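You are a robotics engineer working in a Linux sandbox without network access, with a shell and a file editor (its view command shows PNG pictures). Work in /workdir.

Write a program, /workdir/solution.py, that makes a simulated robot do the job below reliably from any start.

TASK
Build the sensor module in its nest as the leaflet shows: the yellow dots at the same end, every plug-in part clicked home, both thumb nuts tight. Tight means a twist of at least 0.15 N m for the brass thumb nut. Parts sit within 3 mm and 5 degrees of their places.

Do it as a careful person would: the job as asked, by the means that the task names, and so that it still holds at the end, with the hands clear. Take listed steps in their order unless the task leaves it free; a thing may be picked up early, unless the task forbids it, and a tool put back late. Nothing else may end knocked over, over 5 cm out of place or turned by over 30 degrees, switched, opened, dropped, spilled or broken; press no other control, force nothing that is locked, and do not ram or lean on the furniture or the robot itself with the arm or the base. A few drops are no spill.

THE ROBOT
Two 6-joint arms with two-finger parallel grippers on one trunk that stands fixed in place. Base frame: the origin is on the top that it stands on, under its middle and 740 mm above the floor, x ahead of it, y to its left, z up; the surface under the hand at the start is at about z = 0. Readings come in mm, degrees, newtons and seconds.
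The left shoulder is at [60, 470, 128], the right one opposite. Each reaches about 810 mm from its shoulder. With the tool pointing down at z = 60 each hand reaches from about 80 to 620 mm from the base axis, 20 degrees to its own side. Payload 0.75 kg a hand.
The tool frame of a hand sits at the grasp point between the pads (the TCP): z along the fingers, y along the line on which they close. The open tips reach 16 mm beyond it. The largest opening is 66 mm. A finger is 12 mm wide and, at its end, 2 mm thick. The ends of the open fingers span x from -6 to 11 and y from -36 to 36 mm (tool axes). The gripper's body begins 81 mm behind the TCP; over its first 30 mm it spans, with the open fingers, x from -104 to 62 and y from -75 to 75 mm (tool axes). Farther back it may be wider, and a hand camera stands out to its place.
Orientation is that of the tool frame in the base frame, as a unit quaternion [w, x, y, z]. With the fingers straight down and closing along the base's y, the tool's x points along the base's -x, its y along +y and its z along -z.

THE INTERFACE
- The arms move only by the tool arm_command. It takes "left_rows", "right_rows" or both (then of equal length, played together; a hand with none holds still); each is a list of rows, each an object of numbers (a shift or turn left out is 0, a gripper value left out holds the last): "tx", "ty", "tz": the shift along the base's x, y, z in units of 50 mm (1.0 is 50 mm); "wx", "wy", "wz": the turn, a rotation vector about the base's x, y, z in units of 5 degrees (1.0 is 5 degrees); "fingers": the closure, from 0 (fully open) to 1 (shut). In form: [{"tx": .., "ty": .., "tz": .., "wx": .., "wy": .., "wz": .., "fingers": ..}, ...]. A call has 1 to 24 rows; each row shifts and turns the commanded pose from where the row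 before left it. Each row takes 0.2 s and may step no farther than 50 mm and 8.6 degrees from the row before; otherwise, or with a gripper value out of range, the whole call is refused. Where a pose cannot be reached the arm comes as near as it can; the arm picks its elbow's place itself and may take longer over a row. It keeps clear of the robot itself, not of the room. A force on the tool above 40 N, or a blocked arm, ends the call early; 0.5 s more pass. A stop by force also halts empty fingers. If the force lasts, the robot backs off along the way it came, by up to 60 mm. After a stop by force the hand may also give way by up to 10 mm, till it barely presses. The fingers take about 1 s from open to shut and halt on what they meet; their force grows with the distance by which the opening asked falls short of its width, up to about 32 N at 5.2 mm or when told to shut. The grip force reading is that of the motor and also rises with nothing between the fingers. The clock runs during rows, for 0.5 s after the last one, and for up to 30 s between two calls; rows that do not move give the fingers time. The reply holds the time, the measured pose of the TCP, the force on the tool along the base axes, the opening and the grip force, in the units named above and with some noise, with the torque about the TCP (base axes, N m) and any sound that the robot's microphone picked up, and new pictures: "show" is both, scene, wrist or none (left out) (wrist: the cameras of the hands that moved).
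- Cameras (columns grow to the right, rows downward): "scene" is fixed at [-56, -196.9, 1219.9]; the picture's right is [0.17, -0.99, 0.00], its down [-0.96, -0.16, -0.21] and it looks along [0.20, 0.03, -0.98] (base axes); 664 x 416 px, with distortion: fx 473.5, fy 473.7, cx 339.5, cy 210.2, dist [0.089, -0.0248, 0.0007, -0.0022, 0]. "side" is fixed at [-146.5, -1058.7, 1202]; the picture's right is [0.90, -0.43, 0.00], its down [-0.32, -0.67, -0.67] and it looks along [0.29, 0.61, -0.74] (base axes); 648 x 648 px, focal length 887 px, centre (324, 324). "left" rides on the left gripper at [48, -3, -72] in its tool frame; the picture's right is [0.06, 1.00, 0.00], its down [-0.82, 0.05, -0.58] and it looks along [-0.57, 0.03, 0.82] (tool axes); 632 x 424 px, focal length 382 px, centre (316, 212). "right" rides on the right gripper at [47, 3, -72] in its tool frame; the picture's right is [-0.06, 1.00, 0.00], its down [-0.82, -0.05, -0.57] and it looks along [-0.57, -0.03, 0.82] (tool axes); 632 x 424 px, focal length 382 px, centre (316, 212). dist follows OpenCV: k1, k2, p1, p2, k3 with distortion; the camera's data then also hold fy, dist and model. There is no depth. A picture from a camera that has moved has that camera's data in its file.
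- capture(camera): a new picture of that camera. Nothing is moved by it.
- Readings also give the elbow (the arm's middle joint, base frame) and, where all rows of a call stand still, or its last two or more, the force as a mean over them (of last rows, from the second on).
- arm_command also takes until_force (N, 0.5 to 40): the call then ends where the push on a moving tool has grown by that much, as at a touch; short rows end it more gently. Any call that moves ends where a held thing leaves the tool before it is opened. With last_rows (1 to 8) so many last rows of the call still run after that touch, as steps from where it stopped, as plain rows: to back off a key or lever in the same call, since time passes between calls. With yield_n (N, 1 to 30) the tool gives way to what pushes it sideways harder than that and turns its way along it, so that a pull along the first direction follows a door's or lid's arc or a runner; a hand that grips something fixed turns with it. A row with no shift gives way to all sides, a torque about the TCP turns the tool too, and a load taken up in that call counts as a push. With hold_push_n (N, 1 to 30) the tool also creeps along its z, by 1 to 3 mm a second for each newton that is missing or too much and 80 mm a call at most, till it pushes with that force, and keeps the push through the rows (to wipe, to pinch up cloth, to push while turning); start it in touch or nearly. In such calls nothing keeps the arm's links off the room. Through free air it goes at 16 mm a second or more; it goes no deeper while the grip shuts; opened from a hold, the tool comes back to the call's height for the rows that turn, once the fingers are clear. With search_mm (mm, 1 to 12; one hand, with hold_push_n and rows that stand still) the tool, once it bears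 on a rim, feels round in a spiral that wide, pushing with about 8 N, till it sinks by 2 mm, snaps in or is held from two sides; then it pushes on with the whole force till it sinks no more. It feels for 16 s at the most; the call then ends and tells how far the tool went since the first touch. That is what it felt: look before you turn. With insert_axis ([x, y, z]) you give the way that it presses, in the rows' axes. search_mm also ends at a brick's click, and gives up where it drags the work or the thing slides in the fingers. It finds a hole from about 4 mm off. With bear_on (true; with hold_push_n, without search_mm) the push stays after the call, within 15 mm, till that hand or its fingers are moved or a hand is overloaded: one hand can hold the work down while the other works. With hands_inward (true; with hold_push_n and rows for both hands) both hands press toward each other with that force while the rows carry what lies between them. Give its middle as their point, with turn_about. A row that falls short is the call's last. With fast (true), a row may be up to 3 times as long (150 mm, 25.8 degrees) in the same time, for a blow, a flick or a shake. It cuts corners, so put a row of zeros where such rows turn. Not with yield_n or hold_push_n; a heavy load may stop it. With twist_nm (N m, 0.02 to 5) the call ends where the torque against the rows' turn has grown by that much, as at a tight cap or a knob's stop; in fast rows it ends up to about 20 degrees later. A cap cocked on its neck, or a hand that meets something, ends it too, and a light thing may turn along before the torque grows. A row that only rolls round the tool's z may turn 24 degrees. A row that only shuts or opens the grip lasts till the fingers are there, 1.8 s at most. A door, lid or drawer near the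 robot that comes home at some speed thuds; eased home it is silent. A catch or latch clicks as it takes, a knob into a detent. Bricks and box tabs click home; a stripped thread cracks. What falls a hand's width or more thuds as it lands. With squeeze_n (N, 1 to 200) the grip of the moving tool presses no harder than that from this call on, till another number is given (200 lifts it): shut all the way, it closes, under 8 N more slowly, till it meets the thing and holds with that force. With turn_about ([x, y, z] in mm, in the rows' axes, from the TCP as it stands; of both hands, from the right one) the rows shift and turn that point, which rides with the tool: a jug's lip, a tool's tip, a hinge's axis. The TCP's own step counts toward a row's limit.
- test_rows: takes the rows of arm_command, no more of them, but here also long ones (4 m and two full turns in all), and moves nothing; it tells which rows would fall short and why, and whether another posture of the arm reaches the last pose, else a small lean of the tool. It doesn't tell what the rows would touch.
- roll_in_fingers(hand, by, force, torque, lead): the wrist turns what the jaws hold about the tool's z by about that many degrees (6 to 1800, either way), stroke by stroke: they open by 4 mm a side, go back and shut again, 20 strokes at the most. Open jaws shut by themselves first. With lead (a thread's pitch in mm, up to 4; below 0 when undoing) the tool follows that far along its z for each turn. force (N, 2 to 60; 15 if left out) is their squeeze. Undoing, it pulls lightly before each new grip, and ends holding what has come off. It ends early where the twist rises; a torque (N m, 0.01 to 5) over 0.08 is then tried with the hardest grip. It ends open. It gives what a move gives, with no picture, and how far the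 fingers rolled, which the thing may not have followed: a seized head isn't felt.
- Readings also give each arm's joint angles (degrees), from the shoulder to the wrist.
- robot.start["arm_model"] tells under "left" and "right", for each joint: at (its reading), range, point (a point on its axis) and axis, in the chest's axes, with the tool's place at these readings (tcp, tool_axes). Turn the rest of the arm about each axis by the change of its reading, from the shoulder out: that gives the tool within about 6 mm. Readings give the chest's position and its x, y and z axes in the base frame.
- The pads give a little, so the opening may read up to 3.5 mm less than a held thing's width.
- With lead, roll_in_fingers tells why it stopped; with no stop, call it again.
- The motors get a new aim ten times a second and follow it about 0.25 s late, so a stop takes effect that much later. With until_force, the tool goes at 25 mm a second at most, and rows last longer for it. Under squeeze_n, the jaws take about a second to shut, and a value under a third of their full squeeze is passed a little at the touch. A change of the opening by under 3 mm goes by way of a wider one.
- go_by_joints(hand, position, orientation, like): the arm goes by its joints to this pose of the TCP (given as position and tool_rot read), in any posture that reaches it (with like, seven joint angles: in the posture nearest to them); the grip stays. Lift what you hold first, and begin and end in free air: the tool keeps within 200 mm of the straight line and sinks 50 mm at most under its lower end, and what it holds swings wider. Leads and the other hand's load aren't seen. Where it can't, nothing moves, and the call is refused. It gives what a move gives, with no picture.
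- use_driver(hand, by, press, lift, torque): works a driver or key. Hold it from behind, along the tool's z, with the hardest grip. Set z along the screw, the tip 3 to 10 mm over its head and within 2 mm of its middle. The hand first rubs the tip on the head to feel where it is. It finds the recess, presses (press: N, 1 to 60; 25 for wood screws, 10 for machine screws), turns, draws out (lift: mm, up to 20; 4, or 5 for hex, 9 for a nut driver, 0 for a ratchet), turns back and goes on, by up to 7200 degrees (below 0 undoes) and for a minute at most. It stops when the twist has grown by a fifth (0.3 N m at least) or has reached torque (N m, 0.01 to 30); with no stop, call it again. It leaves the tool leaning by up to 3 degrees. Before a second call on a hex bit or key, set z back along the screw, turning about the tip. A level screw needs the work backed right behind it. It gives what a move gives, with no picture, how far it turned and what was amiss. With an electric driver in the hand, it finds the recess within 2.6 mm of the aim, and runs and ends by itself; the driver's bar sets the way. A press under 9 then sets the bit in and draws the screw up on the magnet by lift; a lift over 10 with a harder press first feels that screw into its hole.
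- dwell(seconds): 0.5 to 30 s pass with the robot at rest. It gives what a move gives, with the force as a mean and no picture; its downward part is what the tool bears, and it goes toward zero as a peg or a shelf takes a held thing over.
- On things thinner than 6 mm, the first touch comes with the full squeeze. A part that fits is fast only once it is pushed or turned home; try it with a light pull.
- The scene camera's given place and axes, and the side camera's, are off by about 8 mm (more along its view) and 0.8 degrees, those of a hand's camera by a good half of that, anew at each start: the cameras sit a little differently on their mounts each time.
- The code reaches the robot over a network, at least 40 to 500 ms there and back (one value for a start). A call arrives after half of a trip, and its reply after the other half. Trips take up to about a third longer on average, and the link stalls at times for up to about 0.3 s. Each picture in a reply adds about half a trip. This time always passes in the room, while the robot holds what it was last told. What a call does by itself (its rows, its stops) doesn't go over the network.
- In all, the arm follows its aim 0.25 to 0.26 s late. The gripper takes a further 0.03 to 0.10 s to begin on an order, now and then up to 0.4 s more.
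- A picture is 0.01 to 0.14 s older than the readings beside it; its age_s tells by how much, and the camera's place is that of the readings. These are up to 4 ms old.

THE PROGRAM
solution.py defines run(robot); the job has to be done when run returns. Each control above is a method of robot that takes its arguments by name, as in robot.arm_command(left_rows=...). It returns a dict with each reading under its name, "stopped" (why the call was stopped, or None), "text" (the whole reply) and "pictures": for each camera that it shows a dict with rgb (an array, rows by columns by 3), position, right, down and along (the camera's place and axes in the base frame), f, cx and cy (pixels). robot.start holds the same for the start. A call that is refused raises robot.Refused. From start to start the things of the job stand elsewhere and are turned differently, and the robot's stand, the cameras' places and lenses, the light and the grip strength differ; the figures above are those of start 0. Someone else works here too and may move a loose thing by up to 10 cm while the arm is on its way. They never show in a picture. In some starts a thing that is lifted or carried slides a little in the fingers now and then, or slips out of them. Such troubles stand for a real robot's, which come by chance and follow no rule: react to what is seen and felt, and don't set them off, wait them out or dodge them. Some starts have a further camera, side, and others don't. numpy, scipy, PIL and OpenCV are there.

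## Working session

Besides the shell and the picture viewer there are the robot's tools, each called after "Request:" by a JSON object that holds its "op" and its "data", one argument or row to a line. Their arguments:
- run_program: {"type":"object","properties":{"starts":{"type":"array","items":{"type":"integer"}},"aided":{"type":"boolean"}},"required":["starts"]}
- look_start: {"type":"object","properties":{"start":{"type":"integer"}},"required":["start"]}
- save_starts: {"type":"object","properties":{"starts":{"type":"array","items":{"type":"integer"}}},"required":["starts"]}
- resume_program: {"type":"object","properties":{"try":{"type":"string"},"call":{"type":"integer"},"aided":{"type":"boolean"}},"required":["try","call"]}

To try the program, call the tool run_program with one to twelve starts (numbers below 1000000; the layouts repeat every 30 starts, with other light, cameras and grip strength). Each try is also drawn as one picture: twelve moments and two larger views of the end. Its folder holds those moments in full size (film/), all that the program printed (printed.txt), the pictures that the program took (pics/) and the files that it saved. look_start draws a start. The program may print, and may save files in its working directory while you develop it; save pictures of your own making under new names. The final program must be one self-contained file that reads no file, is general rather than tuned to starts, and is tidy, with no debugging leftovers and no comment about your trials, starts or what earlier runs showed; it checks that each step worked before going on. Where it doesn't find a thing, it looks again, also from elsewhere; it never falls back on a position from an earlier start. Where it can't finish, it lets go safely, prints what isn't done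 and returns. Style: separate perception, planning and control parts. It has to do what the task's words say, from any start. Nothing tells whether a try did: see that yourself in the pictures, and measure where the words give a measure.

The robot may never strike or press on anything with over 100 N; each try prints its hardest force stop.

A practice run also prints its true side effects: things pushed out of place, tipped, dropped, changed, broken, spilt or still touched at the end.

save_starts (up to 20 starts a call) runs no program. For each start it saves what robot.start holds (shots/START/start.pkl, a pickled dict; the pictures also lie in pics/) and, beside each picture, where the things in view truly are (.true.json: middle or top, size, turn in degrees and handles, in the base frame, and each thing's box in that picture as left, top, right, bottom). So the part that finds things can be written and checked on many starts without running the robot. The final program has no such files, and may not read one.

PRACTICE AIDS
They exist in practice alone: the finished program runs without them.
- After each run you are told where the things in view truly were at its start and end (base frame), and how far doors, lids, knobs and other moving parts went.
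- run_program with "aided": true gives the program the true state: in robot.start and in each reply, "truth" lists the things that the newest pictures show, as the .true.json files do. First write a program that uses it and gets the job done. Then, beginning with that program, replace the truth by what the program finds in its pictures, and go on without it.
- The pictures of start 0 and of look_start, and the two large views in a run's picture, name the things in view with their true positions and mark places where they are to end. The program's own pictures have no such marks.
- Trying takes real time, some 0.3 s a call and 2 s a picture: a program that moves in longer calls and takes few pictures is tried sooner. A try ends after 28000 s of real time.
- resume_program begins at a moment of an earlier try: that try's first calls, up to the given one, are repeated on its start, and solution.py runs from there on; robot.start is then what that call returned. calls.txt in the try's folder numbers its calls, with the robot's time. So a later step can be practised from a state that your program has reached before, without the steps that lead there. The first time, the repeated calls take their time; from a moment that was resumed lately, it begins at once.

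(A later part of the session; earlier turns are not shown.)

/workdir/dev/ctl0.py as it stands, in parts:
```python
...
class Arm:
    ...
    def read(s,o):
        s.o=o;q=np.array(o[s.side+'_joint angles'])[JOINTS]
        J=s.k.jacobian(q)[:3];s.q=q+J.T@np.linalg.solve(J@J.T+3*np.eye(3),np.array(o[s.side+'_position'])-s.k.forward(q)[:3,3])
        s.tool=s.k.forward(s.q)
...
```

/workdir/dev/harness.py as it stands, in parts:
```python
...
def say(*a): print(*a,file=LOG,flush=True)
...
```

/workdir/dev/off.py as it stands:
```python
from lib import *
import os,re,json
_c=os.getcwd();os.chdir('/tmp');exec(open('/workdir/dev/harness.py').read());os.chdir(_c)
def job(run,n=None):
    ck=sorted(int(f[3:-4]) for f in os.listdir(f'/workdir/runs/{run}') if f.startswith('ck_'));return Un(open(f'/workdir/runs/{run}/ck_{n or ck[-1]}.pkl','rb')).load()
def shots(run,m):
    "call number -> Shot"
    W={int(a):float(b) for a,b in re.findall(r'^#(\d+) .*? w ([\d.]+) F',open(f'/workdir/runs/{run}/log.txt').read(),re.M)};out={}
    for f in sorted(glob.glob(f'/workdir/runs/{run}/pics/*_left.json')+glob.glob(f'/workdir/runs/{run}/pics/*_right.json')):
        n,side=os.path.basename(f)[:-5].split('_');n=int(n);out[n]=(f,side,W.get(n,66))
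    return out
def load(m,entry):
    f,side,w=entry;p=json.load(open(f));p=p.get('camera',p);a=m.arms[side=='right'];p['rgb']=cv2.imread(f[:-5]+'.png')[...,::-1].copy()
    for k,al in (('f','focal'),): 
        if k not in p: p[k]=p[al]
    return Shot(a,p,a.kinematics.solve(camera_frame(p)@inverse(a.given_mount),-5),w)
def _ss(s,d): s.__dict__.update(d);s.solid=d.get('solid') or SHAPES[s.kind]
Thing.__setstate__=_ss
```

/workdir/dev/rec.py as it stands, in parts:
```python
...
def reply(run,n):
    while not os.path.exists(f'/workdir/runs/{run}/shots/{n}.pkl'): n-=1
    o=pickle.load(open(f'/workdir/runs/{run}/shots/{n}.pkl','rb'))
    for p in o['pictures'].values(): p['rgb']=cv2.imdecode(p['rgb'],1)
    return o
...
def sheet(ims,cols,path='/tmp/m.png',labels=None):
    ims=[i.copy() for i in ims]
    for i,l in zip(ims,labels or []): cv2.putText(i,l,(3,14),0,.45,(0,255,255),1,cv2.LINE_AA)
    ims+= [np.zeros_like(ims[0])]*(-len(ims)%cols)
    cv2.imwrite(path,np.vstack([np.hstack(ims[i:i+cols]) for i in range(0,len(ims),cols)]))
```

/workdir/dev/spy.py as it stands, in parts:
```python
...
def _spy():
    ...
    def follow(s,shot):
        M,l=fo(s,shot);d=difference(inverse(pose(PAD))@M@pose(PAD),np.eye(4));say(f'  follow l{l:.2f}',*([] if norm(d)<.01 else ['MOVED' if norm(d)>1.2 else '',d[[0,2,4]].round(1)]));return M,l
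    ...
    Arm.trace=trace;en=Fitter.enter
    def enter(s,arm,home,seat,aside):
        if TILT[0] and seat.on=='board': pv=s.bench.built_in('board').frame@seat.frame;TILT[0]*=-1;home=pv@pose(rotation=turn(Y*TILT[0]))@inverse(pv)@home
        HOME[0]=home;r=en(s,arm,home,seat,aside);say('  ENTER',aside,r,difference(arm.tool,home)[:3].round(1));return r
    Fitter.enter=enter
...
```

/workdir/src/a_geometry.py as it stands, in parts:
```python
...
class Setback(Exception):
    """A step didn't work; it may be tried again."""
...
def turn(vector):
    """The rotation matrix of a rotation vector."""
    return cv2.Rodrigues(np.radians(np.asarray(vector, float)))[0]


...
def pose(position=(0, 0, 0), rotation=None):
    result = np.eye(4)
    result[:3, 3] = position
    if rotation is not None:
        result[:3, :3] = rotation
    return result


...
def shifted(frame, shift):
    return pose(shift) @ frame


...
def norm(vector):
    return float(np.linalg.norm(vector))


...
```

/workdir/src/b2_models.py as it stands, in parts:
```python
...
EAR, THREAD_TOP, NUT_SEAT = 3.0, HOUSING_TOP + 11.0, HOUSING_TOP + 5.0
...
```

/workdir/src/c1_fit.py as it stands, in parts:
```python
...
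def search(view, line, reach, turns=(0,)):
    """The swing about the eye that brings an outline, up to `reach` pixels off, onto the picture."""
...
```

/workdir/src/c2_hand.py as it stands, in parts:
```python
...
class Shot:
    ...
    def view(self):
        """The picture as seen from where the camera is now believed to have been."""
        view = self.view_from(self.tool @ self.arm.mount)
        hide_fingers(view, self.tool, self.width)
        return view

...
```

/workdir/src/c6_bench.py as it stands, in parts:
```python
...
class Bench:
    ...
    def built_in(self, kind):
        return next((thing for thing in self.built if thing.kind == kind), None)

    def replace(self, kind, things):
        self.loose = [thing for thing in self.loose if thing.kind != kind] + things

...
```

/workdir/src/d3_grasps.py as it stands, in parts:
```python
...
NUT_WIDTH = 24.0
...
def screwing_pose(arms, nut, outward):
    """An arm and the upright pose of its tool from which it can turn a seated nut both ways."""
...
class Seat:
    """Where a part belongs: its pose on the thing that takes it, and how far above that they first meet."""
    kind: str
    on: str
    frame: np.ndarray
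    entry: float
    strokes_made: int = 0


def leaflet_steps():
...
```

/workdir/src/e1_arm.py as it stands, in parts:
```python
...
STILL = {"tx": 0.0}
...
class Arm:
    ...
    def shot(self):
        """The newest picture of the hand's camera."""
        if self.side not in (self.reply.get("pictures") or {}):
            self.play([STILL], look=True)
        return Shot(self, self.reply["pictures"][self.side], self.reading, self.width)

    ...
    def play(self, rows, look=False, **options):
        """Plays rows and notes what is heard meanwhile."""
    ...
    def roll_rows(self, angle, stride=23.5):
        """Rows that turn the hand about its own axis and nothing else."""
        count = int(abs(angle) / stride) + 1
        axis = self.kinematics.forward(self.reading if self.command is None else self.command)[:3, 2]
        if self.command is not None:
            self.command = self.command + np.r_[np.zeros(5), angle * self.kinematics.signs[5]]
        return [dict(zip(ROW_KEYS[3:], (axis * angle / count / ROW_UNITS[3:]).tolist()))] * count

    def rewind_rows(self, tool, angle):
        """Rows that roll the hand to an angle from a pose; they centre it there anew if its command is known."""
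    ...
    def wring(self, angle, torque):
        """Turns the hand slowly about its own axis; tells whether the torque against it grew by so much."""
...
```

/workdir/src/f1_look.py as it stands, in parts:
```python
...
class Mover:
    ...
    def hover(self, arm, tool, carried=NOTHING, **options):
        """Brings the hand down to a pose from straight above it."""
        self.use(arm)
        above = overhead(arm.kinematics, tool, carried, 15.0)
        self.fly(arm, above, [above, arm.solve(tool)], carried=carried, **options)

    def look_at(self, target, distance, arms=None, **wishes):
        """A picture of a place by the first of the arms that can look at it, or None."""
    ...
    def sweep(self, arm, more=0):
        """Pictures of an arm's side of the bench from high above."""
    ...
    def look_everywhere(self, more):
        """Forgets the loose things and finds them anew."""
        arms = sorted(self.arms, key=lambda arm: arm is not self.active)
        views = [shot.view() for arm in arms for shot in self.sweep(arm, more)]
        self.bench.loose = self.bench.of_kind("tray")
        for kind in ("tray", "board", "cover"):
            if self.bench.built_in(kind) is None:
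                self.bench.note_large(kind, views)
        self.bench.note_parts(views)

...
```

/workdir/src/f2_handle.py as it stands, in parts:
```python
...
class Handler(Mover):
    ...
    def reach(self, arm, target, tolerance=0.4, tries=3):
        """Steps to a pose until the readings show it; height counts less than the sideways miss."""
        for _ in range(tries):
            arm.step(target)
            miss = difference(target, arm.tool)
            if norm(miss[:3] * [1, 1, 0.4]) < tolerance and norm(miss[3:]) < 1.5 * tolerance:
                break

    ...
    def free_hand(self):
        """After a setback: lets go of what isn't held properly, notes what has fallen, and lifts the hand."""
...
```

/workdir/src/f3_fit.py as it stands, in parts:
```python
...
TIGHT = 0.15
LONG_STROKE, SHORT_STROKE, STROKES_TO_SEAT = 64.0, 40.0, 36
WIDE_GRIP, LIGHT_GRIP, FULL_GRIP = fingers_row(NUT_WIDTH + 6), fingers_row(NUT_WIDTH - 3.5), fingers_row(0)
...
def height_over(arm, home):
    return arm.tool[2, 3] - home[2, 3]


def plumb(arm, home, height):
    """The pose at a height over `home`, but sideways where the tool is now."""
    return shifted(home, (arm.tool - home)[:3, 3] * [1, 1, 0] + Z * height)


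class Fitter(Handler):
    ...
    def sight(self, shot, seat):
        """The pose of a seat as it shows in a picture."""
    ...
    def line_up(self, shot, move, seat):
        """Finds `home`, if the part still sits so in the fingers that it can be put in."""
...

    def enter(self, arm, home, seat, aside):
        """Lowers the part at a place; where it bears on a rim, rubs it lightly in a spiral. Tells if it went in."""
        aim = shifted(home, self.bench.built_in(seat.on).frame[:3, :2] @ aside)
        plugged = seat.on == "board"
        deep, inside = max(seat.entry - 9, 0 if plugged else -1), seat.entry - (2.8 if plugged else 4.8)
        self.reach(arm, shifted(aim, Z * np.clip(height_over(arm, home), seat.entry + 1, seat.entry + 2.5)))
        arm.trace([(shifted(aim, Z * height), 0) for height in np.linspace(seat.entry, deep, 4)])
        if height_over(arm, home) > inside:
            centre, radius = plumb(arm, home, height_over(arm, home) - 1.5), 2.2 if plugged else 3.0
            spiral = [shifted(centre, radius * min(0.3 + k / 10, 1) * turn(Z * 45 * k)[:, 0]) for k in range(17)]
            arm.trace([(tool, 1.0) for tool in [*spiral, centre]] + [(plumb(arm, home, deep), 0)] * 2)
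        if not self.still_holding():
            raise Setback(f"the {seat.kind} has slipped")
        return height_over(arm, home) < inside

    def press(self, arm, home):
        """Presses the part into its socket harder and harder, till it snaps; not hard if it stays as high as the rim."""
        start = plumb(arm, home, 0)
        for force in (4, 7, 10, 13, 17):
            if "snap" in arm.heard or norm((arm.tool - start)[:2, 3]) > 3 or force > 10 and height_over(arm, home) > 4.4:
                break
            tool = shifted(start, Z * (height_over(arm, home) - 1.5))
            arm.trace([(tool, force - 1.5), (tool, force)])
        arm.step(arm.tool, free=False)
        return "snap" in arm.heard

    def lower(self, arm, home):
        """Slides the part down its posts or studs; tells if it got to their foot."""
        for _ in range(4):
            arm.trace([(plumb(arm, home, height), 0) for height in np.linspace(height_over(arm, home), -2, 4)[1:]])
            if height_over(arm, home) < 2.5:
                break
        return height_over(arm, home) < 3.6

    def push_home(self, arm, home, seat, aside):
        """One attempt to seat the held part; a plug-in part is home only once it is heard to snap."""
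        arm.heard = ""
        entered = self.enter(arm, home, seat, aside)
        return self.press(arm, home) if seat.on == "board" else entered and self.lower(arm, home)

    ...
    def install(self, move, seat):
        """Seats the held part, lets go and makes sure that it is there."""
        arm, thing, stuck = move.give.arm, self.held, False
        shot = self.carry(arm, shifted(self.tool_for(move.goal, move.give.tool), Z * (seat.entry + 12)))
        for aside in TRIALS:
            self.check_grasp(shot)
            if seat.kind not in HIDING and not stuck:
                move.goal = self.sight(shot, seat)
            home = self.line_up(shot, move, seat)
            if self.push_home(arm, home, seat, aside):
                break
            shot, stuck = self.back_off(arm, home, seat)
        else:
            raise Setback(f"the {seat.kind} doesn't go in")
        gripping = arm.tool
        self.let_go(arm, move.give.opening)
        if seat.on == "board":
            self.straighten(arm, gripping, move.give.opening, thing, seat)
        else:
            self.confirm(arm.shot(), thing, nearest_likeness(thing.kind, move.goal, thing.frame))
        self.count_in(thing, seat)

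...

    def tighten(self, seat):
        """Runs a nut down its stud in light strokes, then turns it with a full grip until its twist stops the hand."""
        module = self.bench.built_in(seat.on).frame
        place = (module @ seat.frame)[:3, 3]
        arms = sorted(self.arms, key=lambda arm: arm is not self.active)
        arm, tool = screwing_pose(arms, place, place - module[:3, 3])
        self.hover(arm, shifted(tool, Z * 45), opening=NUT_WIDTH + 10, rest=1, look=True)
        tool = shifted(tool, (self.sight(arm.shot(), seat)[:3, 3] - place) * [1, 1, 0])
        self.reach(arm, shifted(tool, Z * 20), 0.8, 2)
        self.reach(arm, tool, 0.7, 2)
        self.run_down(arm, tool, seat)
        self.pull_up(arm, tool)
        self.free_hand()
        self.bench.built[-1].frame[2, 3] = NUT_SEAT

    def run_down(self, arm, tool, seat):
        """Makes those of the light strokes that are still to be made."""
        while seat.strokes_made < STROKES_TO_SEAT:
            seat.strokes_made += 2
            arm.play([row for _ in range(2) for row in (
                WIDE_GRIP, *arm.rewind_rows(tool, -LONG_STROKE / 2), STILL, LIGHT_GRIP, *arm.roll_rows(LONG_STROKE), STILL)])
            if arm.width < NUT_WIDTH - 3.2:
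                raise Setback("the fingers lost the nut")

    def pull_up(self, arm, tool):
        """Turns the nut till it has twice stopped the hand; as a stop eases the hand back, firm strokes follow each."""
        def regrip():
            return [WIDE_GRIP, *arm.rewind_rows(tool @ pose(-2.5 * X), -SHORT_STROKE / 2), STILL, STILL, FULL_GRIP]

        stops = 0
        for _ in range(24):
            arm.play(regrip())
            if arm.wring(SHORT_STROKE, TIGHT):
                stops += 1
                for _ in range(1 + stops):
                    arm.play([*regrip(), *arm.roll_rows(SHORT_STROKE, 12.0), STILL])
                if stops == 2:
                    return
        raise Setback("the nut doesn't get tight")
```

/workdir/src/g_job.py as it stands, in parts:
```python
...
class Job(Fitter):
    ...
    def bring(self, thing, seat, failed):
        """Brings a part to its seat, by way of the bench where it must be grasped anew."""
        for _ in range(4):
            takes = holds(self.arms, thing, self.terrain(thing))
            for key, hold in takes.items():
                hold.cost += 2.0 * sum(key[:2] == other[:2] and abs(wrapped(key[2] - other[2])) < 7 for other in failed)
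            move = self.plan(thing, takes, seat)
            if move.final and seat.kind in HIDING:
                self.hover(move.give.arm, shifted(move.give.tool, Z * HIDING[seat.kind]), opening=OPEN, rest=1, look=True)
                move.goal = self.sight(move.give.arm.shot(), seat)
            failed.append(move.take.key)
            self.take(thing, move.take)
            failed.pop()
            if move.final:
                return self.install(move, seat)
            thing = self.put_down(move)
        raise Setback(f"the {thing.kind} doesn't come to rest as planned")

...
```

```bash
cd /workdir && python3 - <<'P'
def sub(f,a,b):
    s=open(f).read();assert s.count(a)==1,(f,a,s.count(a));open(f,'w').write(s.replace(a,b))
sub('src/d3_grasps.py','''    entry: float
    strokes_made: int = 0
''','''    entry: float
    strokes: int = 0
    stops: int = 0
''')
sub('src/d3_grasps.py','''and how far above that they first meet."""
''','''and how far above that they first meet.

    For a nut it also counts the strokes made so far, and how often its twist has stopped the hand.
    """
''')
sub('src/g_job.py','hold.cost += 2.0 *','hold.cost += 4.0 *')
s=open('src/f3_fit.py').read()
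i=s.index('    def tighten(')
s=s[:i]+'''    def tighten(self, seat):
        """Runs a nut down its stud, then turns it with a full grip until its twist has twice stopped the hand."""
        while seat.stops < 2:
            arm, tool = self.straddle(seat)
            self.run_down(arm, tool, seat)
            self.pull_up(arm, tool, seat)
            self.free_hand()
        self.bench.built[-1].frame[2, 3] = NUT_SEAT

    def straddle(self, seat):
        """Puts the open fingers of a hand round the nut on a stud; returns the arm and its tool's pose."""
        module = self.bench.built_in(seat.on).frame
        place = (module @ seat.frame)[:3, 3]
        arms = sorted(self.arms, key=lambda arm: arm is not self.active)
        arm, tool = screwing_pose(arms, place, place - module[:3, 3])
        self.hover(arm, shifted(tool, Z * 45), opening=NUT_WIDTH + 10, rest=1, look=True)
        tool = shifted(tool, (self.sight(arm.shot(), seat)[:3, 3] - place) * [1, 1, 0])
        self.reach(arm, shifted(tool, Z * 20), 0.8, 2)
        self.reach(arm, tool, 0.7, 2)
        return arm, tool

    def run_down(self, arm, tool, seat):
        """Makes those of the light strokes that are still to be made."""
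        while seat.strokes < STROKES_TO_SEAT:
            seat.strokes += 2
            arm.play([row for _ in range(2) for row in (
                WIDE_GRIP, *arm.rewind_rows(tool, -LONG_STROKE / 2), STILL, LIGHT_GRIP, *arm.roll_rows(LONG_STROKE), STILL)])
            if arm.width < NUT_WIDTH - 3.4:
                raise Setback("the fingers lost the nut")

    def pull_up(self, arm, tool, seat):
        """Turns the nut till its twist stops the hand; as that eases the hand back, firm strokes follow."""
        def regrip():
            return [WIDE_GRIP, *arm.rewind_rows(tool @ pose(-2.5 * X), -SHORT_STROKE / 2), STILL, STILL, FULL_GRIP]

        for _ in range(20):
            arm.play(regrip())
            if arm.wring(SHORT_STROKE, TIGHT):
                break
        else:
            raise Setback("the nut doesn't get tight")
        seat.stops += 1
        for _ in range(2):
            arm.play([*regrip(), *arm.roll_rows(0.8 * SHORT_STROKE, 12.0), STILL])
'''
open('src/f3_fit.py','w').write(s)
P
for s in 20 3; do n=$(grep -n "^SETBACK.*sit right" runs/029_start$s/log.txt | head -1 | cut -d: -f1); sed -n "$((n-14)),$((n+16))p" runs/029_start$s/log.txt | grep -v "miss.*[0-9]\]$" | cut -c1-150; echo; done;  for n in $(grep -n "^SETBACK.*board has" runs/029_start29/log.txt | cut -d: -f1); do sed -n "$((n-12)),$((n+4))p" runs/029_start29/log.txt | grep -v "miss.*[0-9]\]$"| cut -c1-150; echo; done
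```

```text
#76 t182.2 arm_co r r2  [ 202.9 -234.4   71. ] w 10.8 F [-2. -1.  6.]  
#77 t183.6 arm_co r r4  [ 204.4 -230.6   66.4] w 10.7 F [-1. -2. 21.]  
     miss [ 1.52  3.69 18.86  1.24 -0.79  0.04] H
#78 t188.2 arm_co r r20  [ 205.  -229.1   59.9] w 10.6 F [2. 0. 6.]  
     miss [ 2.12  5.11 12.49 -0.07 -0.34  0.09] H
  ENTER (0, 0) True [ 2.1  5.1 12.5]
#79 t189.4 arm_co r r3  [ 206.1 -228.4   46. ] w 10.6 F [-1.  2. 10.]  
     miss [ 3.13  5.84 -1.41 -0.06 -0.18  0.2 ] H
#80 t190.9 arm_co r r1  [ 206.2 -228.3   46.1] w 25.6 F [-1. -2. -1.]  
#81 t192.4 arm_co r r5  [ 206.6 -229.2   73.5] w 25.6 F [ -0.   1. -10.]  
  fit confirm spacer sup0.09 n73 [ 0.7 -1.7  0.1  0.4 -0.2 -0. ] v016_confirm_spacer.jpg
  TRUE [208.0, -226.0, 35.0] tilt 0 yaw -119.0 [28.0, 42.0]
SETBACK the spacer doesn't sit right
#82 t193.6 arm_co r r1  [ 207.4 -229.4   75.1] w 33.6 F [ 2.  1. -6.]  
#83 t195.8 arm_co r r8  [ 184.8 -188.8  172.2] w 65.6 F [ -3. -12.  -5.]  
  fit inspect spacer sup0.67 n34 [ 0.1 -0.7  0.3  0.4 -0.7 -0. ] v017_inspect_spacer.jpg
  inspected spacer ('[ 204.9 -226.3   26.9] tilt0.8 yaw-20.0', 0.09) was [ 205. -226.   34.] v018_inspect_spacer.jpg
  TRUE [208.0, -226.0, 35.0] tilt 0 yaw -119.0 [28.0, 42.0]
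  plan right 0 0 final cost2.5+1.0 open26,26 tilt1,0 cpu0.1
#84 t200.7 arm_co r r19  [ 206.4 -217.3   69.5] w 25.6 F [-0.  1.  6.]  
  fit refit spacer sup0.61 n65 [ 0.3 -0.7  0.1 -0.  -0.  -0.1] v019_refit_spacer.jpg
#85 t201.9 arm_co r r2  [ 206.8 -219.    62.6] w 25.6 F [-1.  2.  6.]  
     miss [-0.52  0.81  0.21  0.43 -0.16  0.1 ]
#86 t202.9 arm_co r r2  [ 208.6 -219.9   62.5] w 25.6 F [-7. -9. -2.]  
     miss [ 1.27 -0.06  0.11 -0.15  0.18 -0.1 ]
#87 t203.9 arm_co r r2  [ 207.3 -220.2   49.1] w 25.6 F [2. 1. 7.]  
#88 t204.9 arm_co r r1  [ 207.1 -220.4   48.5] w 10.6 F [-0. -1.  7.]  
#89 t206.6 arm_co r r5  [ 206.7 -220.4   77. ] w 10.6 F [ -0.   2. -10.]  

     miss [-0.38  0.43 -0.8  -0.01  0.   -0.  ]
#70 t162.3 arm_co l r2  [ 206.4 -129.6   72.9] w 10.7 F [-6. 25. -3.]  
#71 t163.7 arm_co l r4  [ 207.6 -132.9   71.7] w 10.7 F [  3. -13.  15.]  
     miss [ 0.65 -2.68 22.28 -1.12 -0.1  -0.15] H
#72 t168.3 arm_co l r20  [ 209.2 -135.    64.8] w 10.8 F [ 3. -9.  6.]  
     miss [ 2.26 -4.72 15.38 -0.57  0.05  0.28] H
  ENTER (0, 0) True [ 2.3 -4.7 15.4]
#73 t169.6 arm_co l r3  [ 209.1 -136.3   49.7] w 10.8 F [ 1. -4.  7.]  
     miss [ 1.98 -5.99  0.24 -0.44  0.22  0.15] H
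#74 t170.7 arm_co l r1  [ 205.9 -137.1   49.1] w 25.5 F [-4.  7.  5.]  
#75 t172.7 arm_co l r7  [ 207.4 -136.    75.4] w 25.7 F [-1.  2. -9.]  
  fit confirm spacer sup0.04 n83 [-0.3 -0.4  0.1 -0.   0.1 -0. ] v015_confirm_spacer.jpg
  TRUE [208.0, -141.0, 35.0] tilt 0 yaw -23.0 [28.0, 42.0]
SETBACK the spacer doesn't sit right
#76 t173.8 arm_co l r1  [ 206.9 -136.4   78.5] w 33.8 F [  4. -18.  -2.]  
#77 t179.4 arm_co l r24  [352.4 529.2 294.1] w 33.8 F [14.  2.  8.]  
#78 t180.6 arm_co l r3  [282.7 568.9 301.9] w 33.8 F [11.  4.  8.]  
#79 t184.5 arm_co r r16  [ 209.5 -176.5  177.7] w 66.0 F [2. 1. 7.]  
  fit inspect spacer sup0.73 n34 [ 1.3 -2.9 -1.6  1.5  1.2 -0. ] v016_inspect_spacer.jpg
  inspected spacer ('[ 210.2 -140.5   26.7] tilt1.8 yaw-171.0', 0.08) was [ 209. -138.   35.] v017_inspect_spacer.jpg
  TRUE [208.0, -141.0, 35.0] tilt 0 yaw -23.0 [28.0, 42.0]
  plan right 0 0 final cost1.8+2.5 open19,26 tilt2,0 cpu0.1
#80 t190.5 arm_co r r24  [ 210.2 -145.6   70.3] w 19.4 F [1. 2. 7.]  
  fit refit spacer sup0.72 n65 [ 0.1 -0.7  0.2 -0.1 -0.1  0.2] v018_refit_spacer.jpg
#81 t191.7 arm_co r r2  [ 211.4 -146.3   64.4] w 19.4 F [2. 1. 6.]  
#82 t192.7 arm_co r r2  [ 210.  -147.8   62.3] w 19.4 F [0. 2. 6.]  
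#83 t193.7 arm_co r r2  [ 210.6 -147.8   47.8] w 19.4 F [2. 2. 8.]  

#117 t305.2 arm_co r r24  [ 398.2 -247.3   41.6] w 42.7 F [2. 2. 5.]  
#118 t306.2 arm_co r r1  [ 398.1 -247.1   40.2] w 42.7 F [2. 2. 6.]  
  fit refit board sup0.54 n816 [ 1.3 -0.7  0.5  0.2 -0.3 -0.2] v030_refit_board.jpg
#119 t307.8 arm_co r r2  [ 399.6 -248.    34.3] w 42.7 F [2. 2. 6.]  
#120 t309.0 arm_co r r2  [ 399.7 -248.1   20.7] w 42.7 F [3. 1. 6.]  
     miss [ 0.41 -0.23  1.53 -0.28 -0.06  0.1 ]
#121 t310.1 arm_co r r2  [ 398.8 -248.3   18.9] w 42.7 F [-1.  1.  7.]  
#122 t311.3 arm_co r r1  [ 399.4 -248.9   18.9] w 27.7 F [2. 2. 9.]  
#123 t313.4 arm_co r r6  [ 398.7 -248.8   49.6] w 2.2 F [-1. -1. -8.]  
  fit hand board sup0.14 n302 [-5.9 -0.6  4.6  1.3 -3.1 -0.5] v031_hand_board.jpg
SETBACK the board has slipped
#124 t315.8 arm_co r r1  [ 398.9 -248.7   50.1] w 10.0 F [-4. -2. -1.]  
#125 t318.2 arm_co r r8  [ 371.7 -315.7  243. ] w 65.5 F [ 2.  2. -7.]  
  inspected board ('[ 400.9 -238.6   -0.4] tilt0.4 yaw78.1', 0.0) was [ 404. -237.   10.] v032_inspect_board.jpg
  TRUE [397.0, -241.0, 5.0] tilt 0 yaw 77.0 [0.0, 9.0]

#126 t321.4 arm_co r r10  [270.9 -92.4 131.8] w 65.5 F [-1. -4.  2.]  
  fit sight housing sup0.75 n483 [ 0.9 -1.8  0.2 -0.   0.  -0.3] v033_sight_housing.jpg
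#127 t327.4 arm_co r r24  [ 393.2 -256.2  121.7] w 43.5 F [ 2.  2. -2.]  
#128 t328.8 arm_co r r3  [ 393.1 -256.7   40. ] w 43.5 F [2. 2. 6.]  
  fit refit board sup0.68 n725 [-0.5 -0.8  0.2 -0.1  0.1 -0.1] v034_refit_board.jpg
#129 t330.4 arm_co r r2  [ 393.1 -257.7   34. ] w 43.5 F [1. 2. 5.]  
#130 t331.6 arm_co r r2  [ 393.9 -257.7   20. ] w 43.5 F [2. 1. 6.]  
#131 t332.7 arm_co r r1  [ 394.2 -257.4   19. ] w 27.5 F [-3. -2.  6.]  
#132 t334.6 arm_co r r5  [ 393.6 -258.2   50. ] w 15.6 F [-1. -1. -9.]  
  fit hand board sup0.12 n558 [-1.6 -0.6  0.3  0.1  0.4 -0.7] v035_hand_board.jpg
SETBACK the board has slipped
#133 t336.8 arm_co r r1  [ 393.7 -258.1   50.5] w 24.0 F [-5. -2. -2.]  
#134 t339.6 arm_co r r10  [ 347.6 -186.6  239.2] w 65.6 F [-1.  0. -8.]  
  inspected board ('[ 399.3 -243.3   -0.8] tilt1.6 yaw79.0', 0.0) was [ 400. -240.    5.] v036_inspect_board.jpg
  TRUE [397.0, -245.0, 5.0] tilt 0 yaw 78.0 [0.0, 9.0]
```

```bash
cd /workdir/dev; python3 - <<'P'
from rec import *
ims=[];L=[]
for n in (122,123,131,132,140,141):
    o=reply('029_start29',n);ims.append(np.ascontiguousarray(o['pictures']['right']['rgb'][::-1,::-1,::-1]));L.append(str(n))
sheet(ims,2,labels=L)
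P
sed -n '/^#134/,/^#146/p' ../runs/029_start29/log.txt | cut -c1-140; grep -h "plan" ../runs/029_start29/log.txt | sed -n 5,9p; grep -A3 "plan.*" ../runs/029_start29/log.txt | grep -c . ; grep -n "slid\|slip" ../runs/029_start29/calls.txt | head
```

```text
#134 t339.6 arm_co r r10  [ 347.6 -186.6  239.2] w 65.6 F [-1.  0. -8.]  
  inspected board ('[ 399.3 -243.3   -0.8] tilt1.6 yaw79.0', 0.0) was [ 400. -240.    5.] v036_inspect_board.jpg
  TRUE [397.0, -245.0, 5.0] tilt 0 yaw 78.0 [0.0, 9.0]
  plan right 0 -10 final cost0.2+0.2 open43,43 tilt10,10 cpu0.0
#135 t342.5 arm_co r r8  [270.7 -98.  132.6] w 65.6 F [2. 4. 6.]  
  fit sight housing sup0.70 n501 [-0.3 -0.6  0.4  0.4  0.1 -0.2] v037_sight_housing.jpg
#136 t348.5 arm_co r r24  [ 394.5 -255.1   42.3] w 42.7 F [2. 2. 5.]  
#137 t349.4 arm_co r r1  [ 394.2 -255.7   39.6] w 42.7 F [-1. -1.  4.]  
  fit refit board sup0.48 n811 [ 1.4 -1.   0.8  0.1 -1.1 -0.2] v038_refit_board.jpg
#138 t351.0 arm_co r r2  [ 394.5 -256.7   34. ] w 42.7 F [4. 1. 4.]  
     miss [-1.15 -0.68 -0.71 -0.04  0.16 -0.13]
#139 t352.1 arm_co r r2  [ 395.7 -256.2   34.9] w 42.7 F [-12.  -6.  -1.]  
     miss [ 0.03 -0.19  0.21 -0.2   0.23  0.08]
#140 t353.3 arm_co r r2  [ 396.1 -256.3   20.9] w 42.7 F [3. 1. 6.]  
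     miss [ 0.84 -0.38  1.   -0.07 -0.13 -0.11]
#141 t354.5 arm_co r r2  [ 395.7 -255.7   20.3] w 42.7 F [3. 1. 6.]  
     miss [ 0.45  0.24  0.38 -0.08 -0.12 -0.02]
#142 t355.7 arm_co r r1  [ 395.2 -255.2   19.9] w 27.9 F [1. 1. 7.]  
#143 t357.6 arm_co r r5  [ 396.  -257.    49.8] w 27.9 F [ 3.  3. -8.]  
  fit hand board sup0.48 n814 [-0.3 -0.1  0.2  0.2 -0.1  0. ] v039_hand_board.jpg
#144 t363.7 arm_co r r24  [270.7 -99.3 126.8] w 27.9 F [ -8. -16.  -5.]  
#145 t365.3 arm_co r r4  [270.8 -98.9  83.2] w 27.7 F [1. 4. 5.]  
  fit hand board sup0.43 n808 [-0.1 -0.   0.3  0.1 -0.1 -0. ] v040_hand_board.jpg
#146 t367.1 arm_co r r2  [270.8 -98.6  74. ] w 27.7 F [1. 2. 6.]  
  plan left 0 0 [ 84. -88.   0.] tilt0.0 yaw0.0 cost0.0+0.0 open26,26 tilt0,0 cpu1.5
  plan right 0 0 final cost0.0+2.5 open26,26 tilt0,0 cpu0.1
  plan right 0 0 final cost0.0+0.0 open43,43 tilt1,0 cpu0.0
  plan right 1 0 final cost0.0+0.0 open43,43 tilt0,0 cpu0.0
  plan right 0 -10 final cost0.2+0.2 open43,43 tilt10,10 cpu0.0
114
```

View /tmp/m.png

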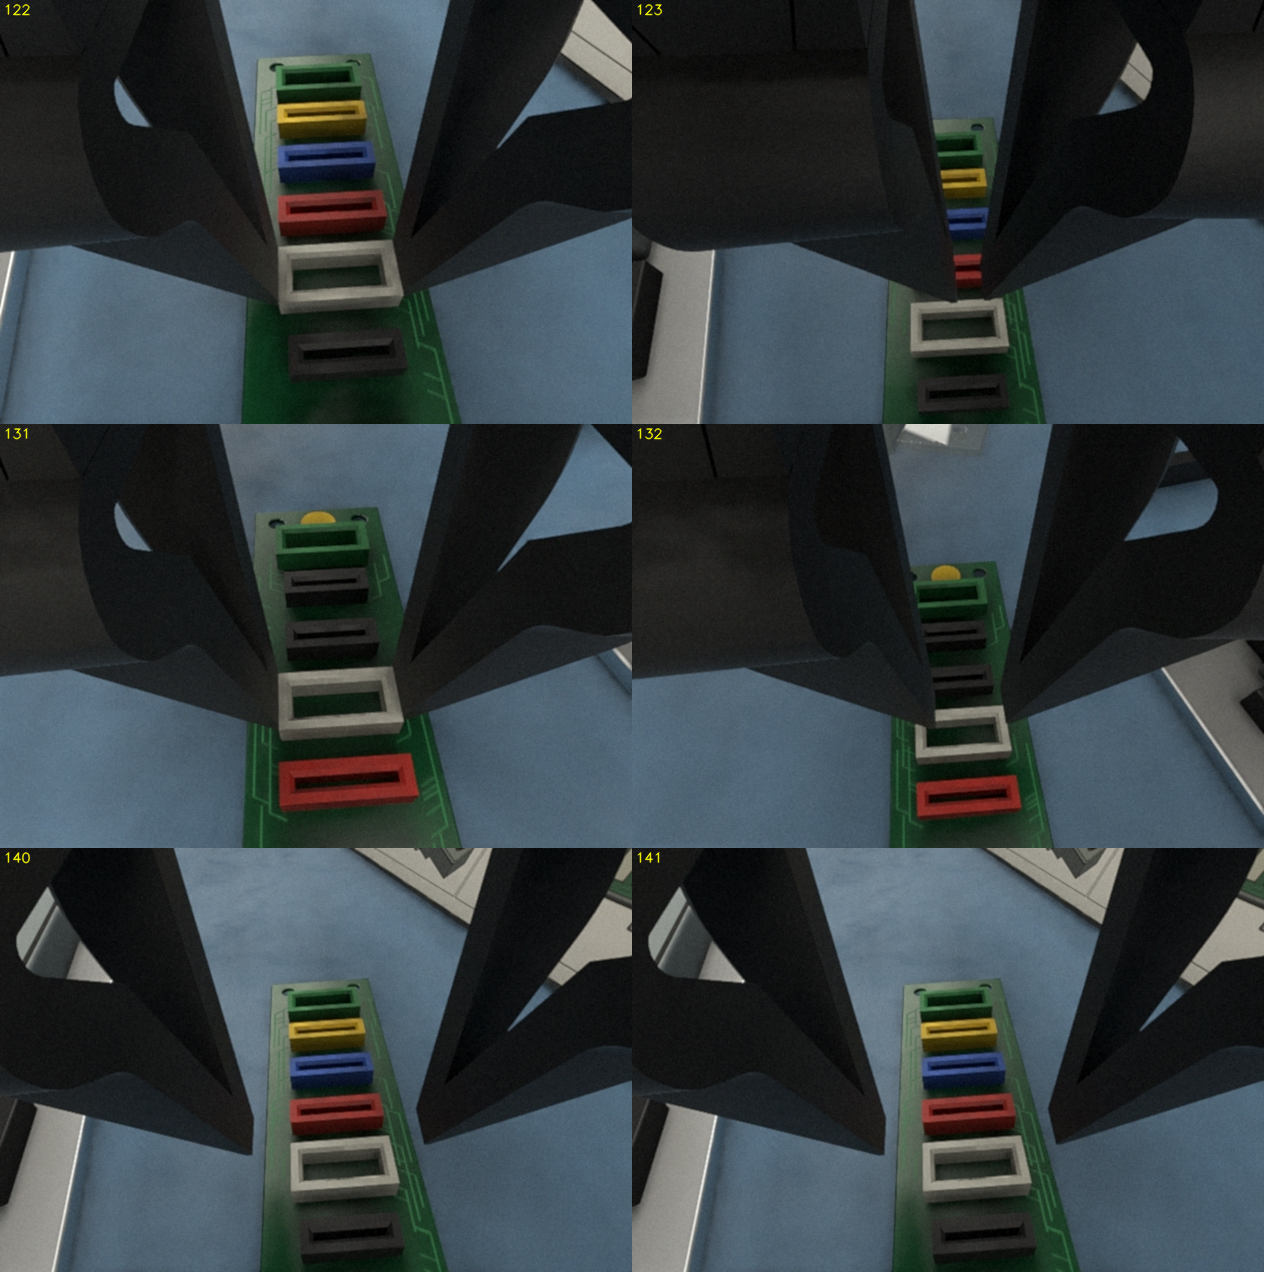

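```bash
cd /workdir; grep -c MOVED runs/029_start*/log.txt; python3 - <<'P'
import glob,re,numpy as np,collections
R=collections.defaultdict(list)
for f in sorted(glob.glob('runs/02[579]_start*/log.txt')):
    L=open(f).read().split('\n');kind=None;last=None;first=None
    for l in L:
        if l.startswith('====='): kind=l[6:].split(' t')[0]
        if l.endswith(' H'): last=np.array(re.findall(r'-?\d+\.?\d*',l)[:3],float)
        if 'fit confirm' in l:
            sup=float(re.search(r'sup([\d.]+)',l).group(1));R[kind].append((round(float(np.hypot(*last[:2])),1),sup,f.split('/')[1][4:]))
for k,v in R.items(): print(k,len(v),'median',np.median([x[0] for x in v]),sorted(v)[-9:])
P
sed -n '/^#66/,/^#77/p' runs/029_start20/log.txt | cut -c1-130; sed -n '/^#62/,/^#71/p' runs/029_start3/log.txt | cut -c1-130
```

```text
runs/029_start1/log.txt:2
runs/029_start13/log.txt:0
runs/029_start20/log.txt:0
runs/029_start24/log.txt:0
runs/029_start25/log.txt:2
runs/029_start26/log.txt:0
runs/029_start27/log.txt:1
runs/029_start29/log.txt:4
runs/029_start3/log.txt:2
spacer 102 median 0.8 [(1.6, 0.37, 'start12'), (1.7, 0.42, 'start2'), (1.7, 0.74, 'start23'), (1.9, 0.27, 'start19'), (1.9, 0.6, 'start20'), (1.9, 0.66, 'start27'), (6.3, 0.04, 'start3'), (6.6, 0.09, 'start20'), (11.8, 0.05, 'start17')]
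board 22 median 0.5 [(0.7, 0.53, 'start12'), (0.7, 0.57, 'start19'), (0.7, 0.62, 'start20'), (0.9, 0.57, 'start21'), (1.0, 0.53, 'start13'), (1.0, 0.55, 'start25'), (1.0, 0.58, 'start26'), (1.4, 0.59, 'start4'), (1.4, 0.62, 'start18')]
cover 20 median 0.75 [(0.9, 0.29, 'start13'), (0.9, 0.63, 'start4'), (1.0, 0.45, 'start12'), (1.2, 0.45, 'start0'), (1.3, 0.4, 'start22'), (1.3, 0.66, 'start23'), (1.5, 0.6, 'start15'), (1.7, 0.63, 'start11'), (2.9, 0.5, 'start25')]
nut 40 median 0.7 [(1.3, 0.68, 'start4'), (1.6, 0.67, 'start1'), (1.8, 0.6, 'start14'), (2.2, 0.61, 'start25'), (2.2, 0.65, 'start10'), (2.3, 0.66, 'start0'), (2.6, 0.5, 'start3'), (2.8, 0.53, 'start3'), (2.8, 0.83, 'start14')]
#66 t166.5 arm_co r r24  [133.9 122.  131.3] w 25.6 F [ -3. -26.  -6.]  
#67 t167.7 arm_co r r3  [133.6 124.5  57.6] w 25.6 F [ 4. 25.  2.]  
  fit refit spacer sup0.79 n76 [ 2.3  1.6  0.4  0.2  0.1 -0. ] v013_refit_spacer.jpg
#68 t168.9 arm_co r r2  [134.  126.5  44.9] w 25.6 F [ -5. -27.  -1.]  
     miss [-1.12  0.7   0.33  0.07 -0.05 -0.08]
#69 t169.9 arm_co r r2  [134.  124.6  44.2] w 25.6 F [ 4. 32. -0.]  
     miss [-1.14 -1.18 -0.37 -0.14  0.05 -0.06]
#70 t170.9 arm_co r r2  [134.9 124.5  28.9] w 25.4 F [ -2. -10.   5.]  
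     miss [-0.26 -1.36 -0.52 -0.15  0.16  0.06]
#71 t171.9 arm_co r r2  [135.9 125.2  29.2] w 25.6 F [ -3. -25.   0.]  
     miss [ 0.74 -0.64 -0.22 -0.08 -0.25  0.08]
#72 t172.9 arm_co r r1  [135.8 125.4  29.2] w 10.8 F [ -0. -12.   1.]  
#73 t174.8 arm_co r r6  [136.  125.3  59.4] w 10.8 F [ 2. 14. -4.]  
  follow l0.89
  fit hand spacer sup0.61 n101 [ 0.2 -0.1 -0.7 -0.1  0.5 -0. ] v014_hand_spacer.jpg
#74 t179.4 arm_co r r16  [ 201.8 -238.1   83.7] w 10.8 F [-0.  1.  6.]  
  follow l0.77
  fit sight housing sup0.67 n194 [-0.2  3.1  0.   0.2  0.2  0.2] v015_sight_housing.jpg
#75 t181.2 arm_co r r2  [ 202.7 -234.3   73.9] w 10.8 F [1. 0. 7.]  
     miss [-0.11 -0.03  2.43  0.09 -0.41  0.01]
#76 t182.2 arm_co r r2  [ 202.9 -234.4   71. ] w 10.8 F [-2. -1.  6.]  
     miss [-0.01 -0.14 -0.41  0.1   0.29  0.16]
#77 t183.6 arm_co r r4  [ 204.4 -230.6   66.4] w 10.7 F [-1. -2. 21.]  
#62 t146.1 arm_co l r2  [415.8 105.5  35.6] w 25.7 F [ 4. -5.  6.]  
     miss [ 0.39 -0.05  0.11  0.09 -0.16 -0.09]
#63 t147.1 arm_co l r2  [415.  105.6  19.7] w 25.7 F [ 4. -5.  6.]  
     miss [-0.42  0.07 -0.15 -0.11  0.3   0.13]
#64 t148.3 arm_co l r1  [414.9 106.1  17.8] w 10.7 F [-2.  1.  5.]  
#65 t150.3 arm_co l r6  [414.9 105.9  49.5] w 10.7 F [-4.  4. -8.]  
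  follow l0.86
  fit hand spacer sup0.51 n111 [-0.3  0.   0.5 -0.   0.   0. ] v013_hand_spacer.jpg
#66 t156.6 arm_co l r24  [ 217.9 -121.7  123.6] w 10.7 F [ 11. -32.   5.]  
#67 t158.2 arm_co l r5  [ 206.7 -130.7   84. ] w 10.7 F [ 3. -7.  8.]  
  follow l0.75
  fit sight housing sup0.60 n426 [ 0.4  0.7 -0.  -0.3  0.3 -0.1] v014_sight_housing.jpg
#68 t160.3 arm_co l r2  [ 207.1 -130.6   75. ] w 10.7 F [  4. -15.   3.]  
     miss [ 0.37 -0.4   1.63  0.04 -0.31 -0.23]
#69 t161.3 arm_co l r2  [ 206.4 -129.8   72.6] w 10.7 F [  6. -23.  -2.]  
     miss [-0.38  0.43 -0.8  -0.01  0.   -0.  ]
#70 t162.3 arm_co l r2  [ 206.4 -129.6   72.9] w 10.7 F [-6. 25. -3.]  
     miss [-0.37  0.64 -0.5   0.08  0.06  0.08]
#71 t163.7 arm_co l r4  [ 207.6 -132.9   71.7] w 10.7 F [  3. -13.  15.]  
```

```bash
cd /workdir && python3 - <<'P'
def sub(f,a,b):
    s=open(f).read();assert s.count(a)==1,(f,a,s.count(a));open(f,'w').write(s.replace(a,b))
f='src/f3_fit.py'
sub(f,'''def plumb(''','''def distance_aside(arm, home):
    return norm((arm.tool - home)[:2, 3])


def plumb(''')
sub(f,'''    def enter(self, arm, home, seat, aside):
        """Lowers the part at a place; where it bears on a rim, rubs it lightly in a spiral. Tells if it went in."""
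        aim = shifted(home, self.bench.built_in(seat.on).frame[:3, :2] @ aside)
''','''    def enter(self, arm, home, seat):
        """Lowers the part; where it bears on a rim, rubs it lightly in a spiral. Tells if it went in."""
''')
sub(f,"self.reach(arm, shifted(aim, Z * np.clip","self.reach(arm, shifted(home, Z * np.clip")
sub(f,"[(shifted(aim, Z * height), 0)","[(shifted(home, Z * height), 0)")
sub(f,"        return height_over(arm, home) < inside\n","        return height_over(arm, home) < inside and distance_aside(arm, home) < 4.3\n")
sub(f,"norm((arm.tool - start)[:2, 3]) > 3","distance_aside(arm, start) > 3")
sub(f,'''tells if it got to their foot."""''','''tells if it got to their foot, and not beside them."""''')
sub(f,"        return height_over(arm, home) < 3.6\n","        return height_over(arm, home) < 3.6 and distance_aside(arm, home) < 4.3\n")
sub(f,"def push_home(self, arm, home, seat, aside):","def push_home(self, arm, home, seat):")
sub(f,"self.enter(arm, home, seat, aside)","self.enter(arm, home, seat)")
sub(f,'''            home = self.line_up(shot, move, seat)
            if self.push_home(arm, home, seat, aside):''','''            home = shifted(self.line_up(shot, move, seat), self.bench.built_in(seat.on).frame[:3, :2] @ aside)
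            if self.push_home(arm, home, seat):''')
sub('src/f1_look.py','''        """Forgets the loose things and finds them anew."""
        arms = sorted(self.arms, key=lambda arm: arm is not self.active)
        views = [shot.view() for arm in arms for shot in self.sweep(arm, more)]
''','''        """Forgets the loose things and finds them anew, also close to the arms' bases and the mast."""
        views = []
        for arm in sorted(self.arms, key=lambda arm: arm is not self.active):
            base = arm.kinematics.shoulder * [1, 1, 0]
            nooks = [base * [1, 0.15, 0], *(base + 120 * turn(Z * (bearing + more))[:, 0] for bearing in (-70, 0, 70))]
            shots = self.sweep(arm, more) + [self.look_at(nook, 330, [arm]) for nook in nooks]
            views += [shot.view() for shot in shots if shot is not None]
''')
sub('dev/spy.py',"def enter(s,arm,home,seat,aside):","def enter(s,arm,home,seat):")
sub('dev/spy.py',"r=en(s,arm,home,seat,aside);say('  ENTER',aside,r,","r=en(s,arm,home,seat);say('  ENTER',r,")
P
cat dev/exp_w.py; ls runs | grep "start2$\|start32\|start62\|start92"
```

```text
def run(robot):
    S=int(os.getcwd().split('start')[-1]);m=Job(Tap(robot));JOB[0]=m;m.survey()
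    t=m.inspect(min(m.bench.of_kind('spacer'),key=lambda t:norm(t.middle-[239,208,16])));arm=m.arms[0]
    V=S//30
    def report(tag):
        T=m.robot.last.get('truth',[]);print(V,tag,arm.tool[:3,3].round(1),'w',arm.width,[(x['name'][:3],x['centre'],x['tilt'],x['yaw']) for x in T if norm(np.array(x['centre'][:2])-[240,190])<45])
    yaw={0:0,1:0,2:90,3:0}[V]
    tool=pose(t.middle*[1,1,0]+Z*(8+8.6),tool_down(-90+yaw))@pose(-PAD)@pose(-Z*2)
    m.hover(arm,shifted(tool,Z*25),opening=26,rest=1,look=True)
    f=refit(arm.shot().view(),t,m.bench.without(t));tool=shifted(tool,(t.at(f.frame).middle-t.middle)*[1,1,0]);c=t.at(f.frame).middle
    m.reach(arm,shifted(tool,Z*15));m.reach(arm,tool);arm.grip(0.0,look=True);report('closed')
    def about(axis,a,h): return shifted(pose(c-5*Z,turn(axis*a))@pose(-(c-5*Z))@tool,Z*h)
    try:
        if V==0:
            for k,(a,h) in enumerate(((45,2),(-45,4),(45,6),(-45,8),(0,10))):
                arm.send([arm.aim(arm.solve(about(Z,a,h)),0)],rest=1,look=True);report(f'twist {a} {h}')
        if V in(1,2):
            ax=tool[:3,0]
            for k,(a,h) in enumerate(((12,2),(-12,3),(24,5),(-24,7),(0,10))):
                arm.send([arm.aim(arm.solve(about(ax,a,h)),0)],rest=1,look=True);report(f'rock {a} {h}')
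        if V==3:
            R=m.arms[1];tray=m.bench.of_kind('tray')[0];p=apply(tray.frame,(-15,-18,8));p=min((apply(tray.frame,(x,y,8)) for x in(-20,30) for y in(-24,)),key=lambda p:-norm(p-c));print('press at',p,tray.frame[:3,3],heading(tray.frame[:3,0]))
            T=pose(p,tool_down(90,35))@pose(-Z*16)
            m.fly(R,overhead(R.kinematics,T,NOTHING,15.),[R.solve(shifted(T,Z*10))],opening=0)
            R.trace([(shifted(T,-Z*1),2),(shifted(T,-Z*1),12),(shifted(T,-Z*1),20)]);print('R',R.tool[:3,3],T[:3,3])
            for F in (4,8,12,18):
                arm.trace([(shifted(tool,Z*2),-F)]*2,look=True);report(f'pull {F}')
        arm.travel([arm.solve(shifted(tool,Z*18))],stride=6,rest=1,look=True);report('lift')
    except Setback as e: print(e)
012_start2
015_start2
025_start2
026_start2
026_start32
026_start62
026_start92
```

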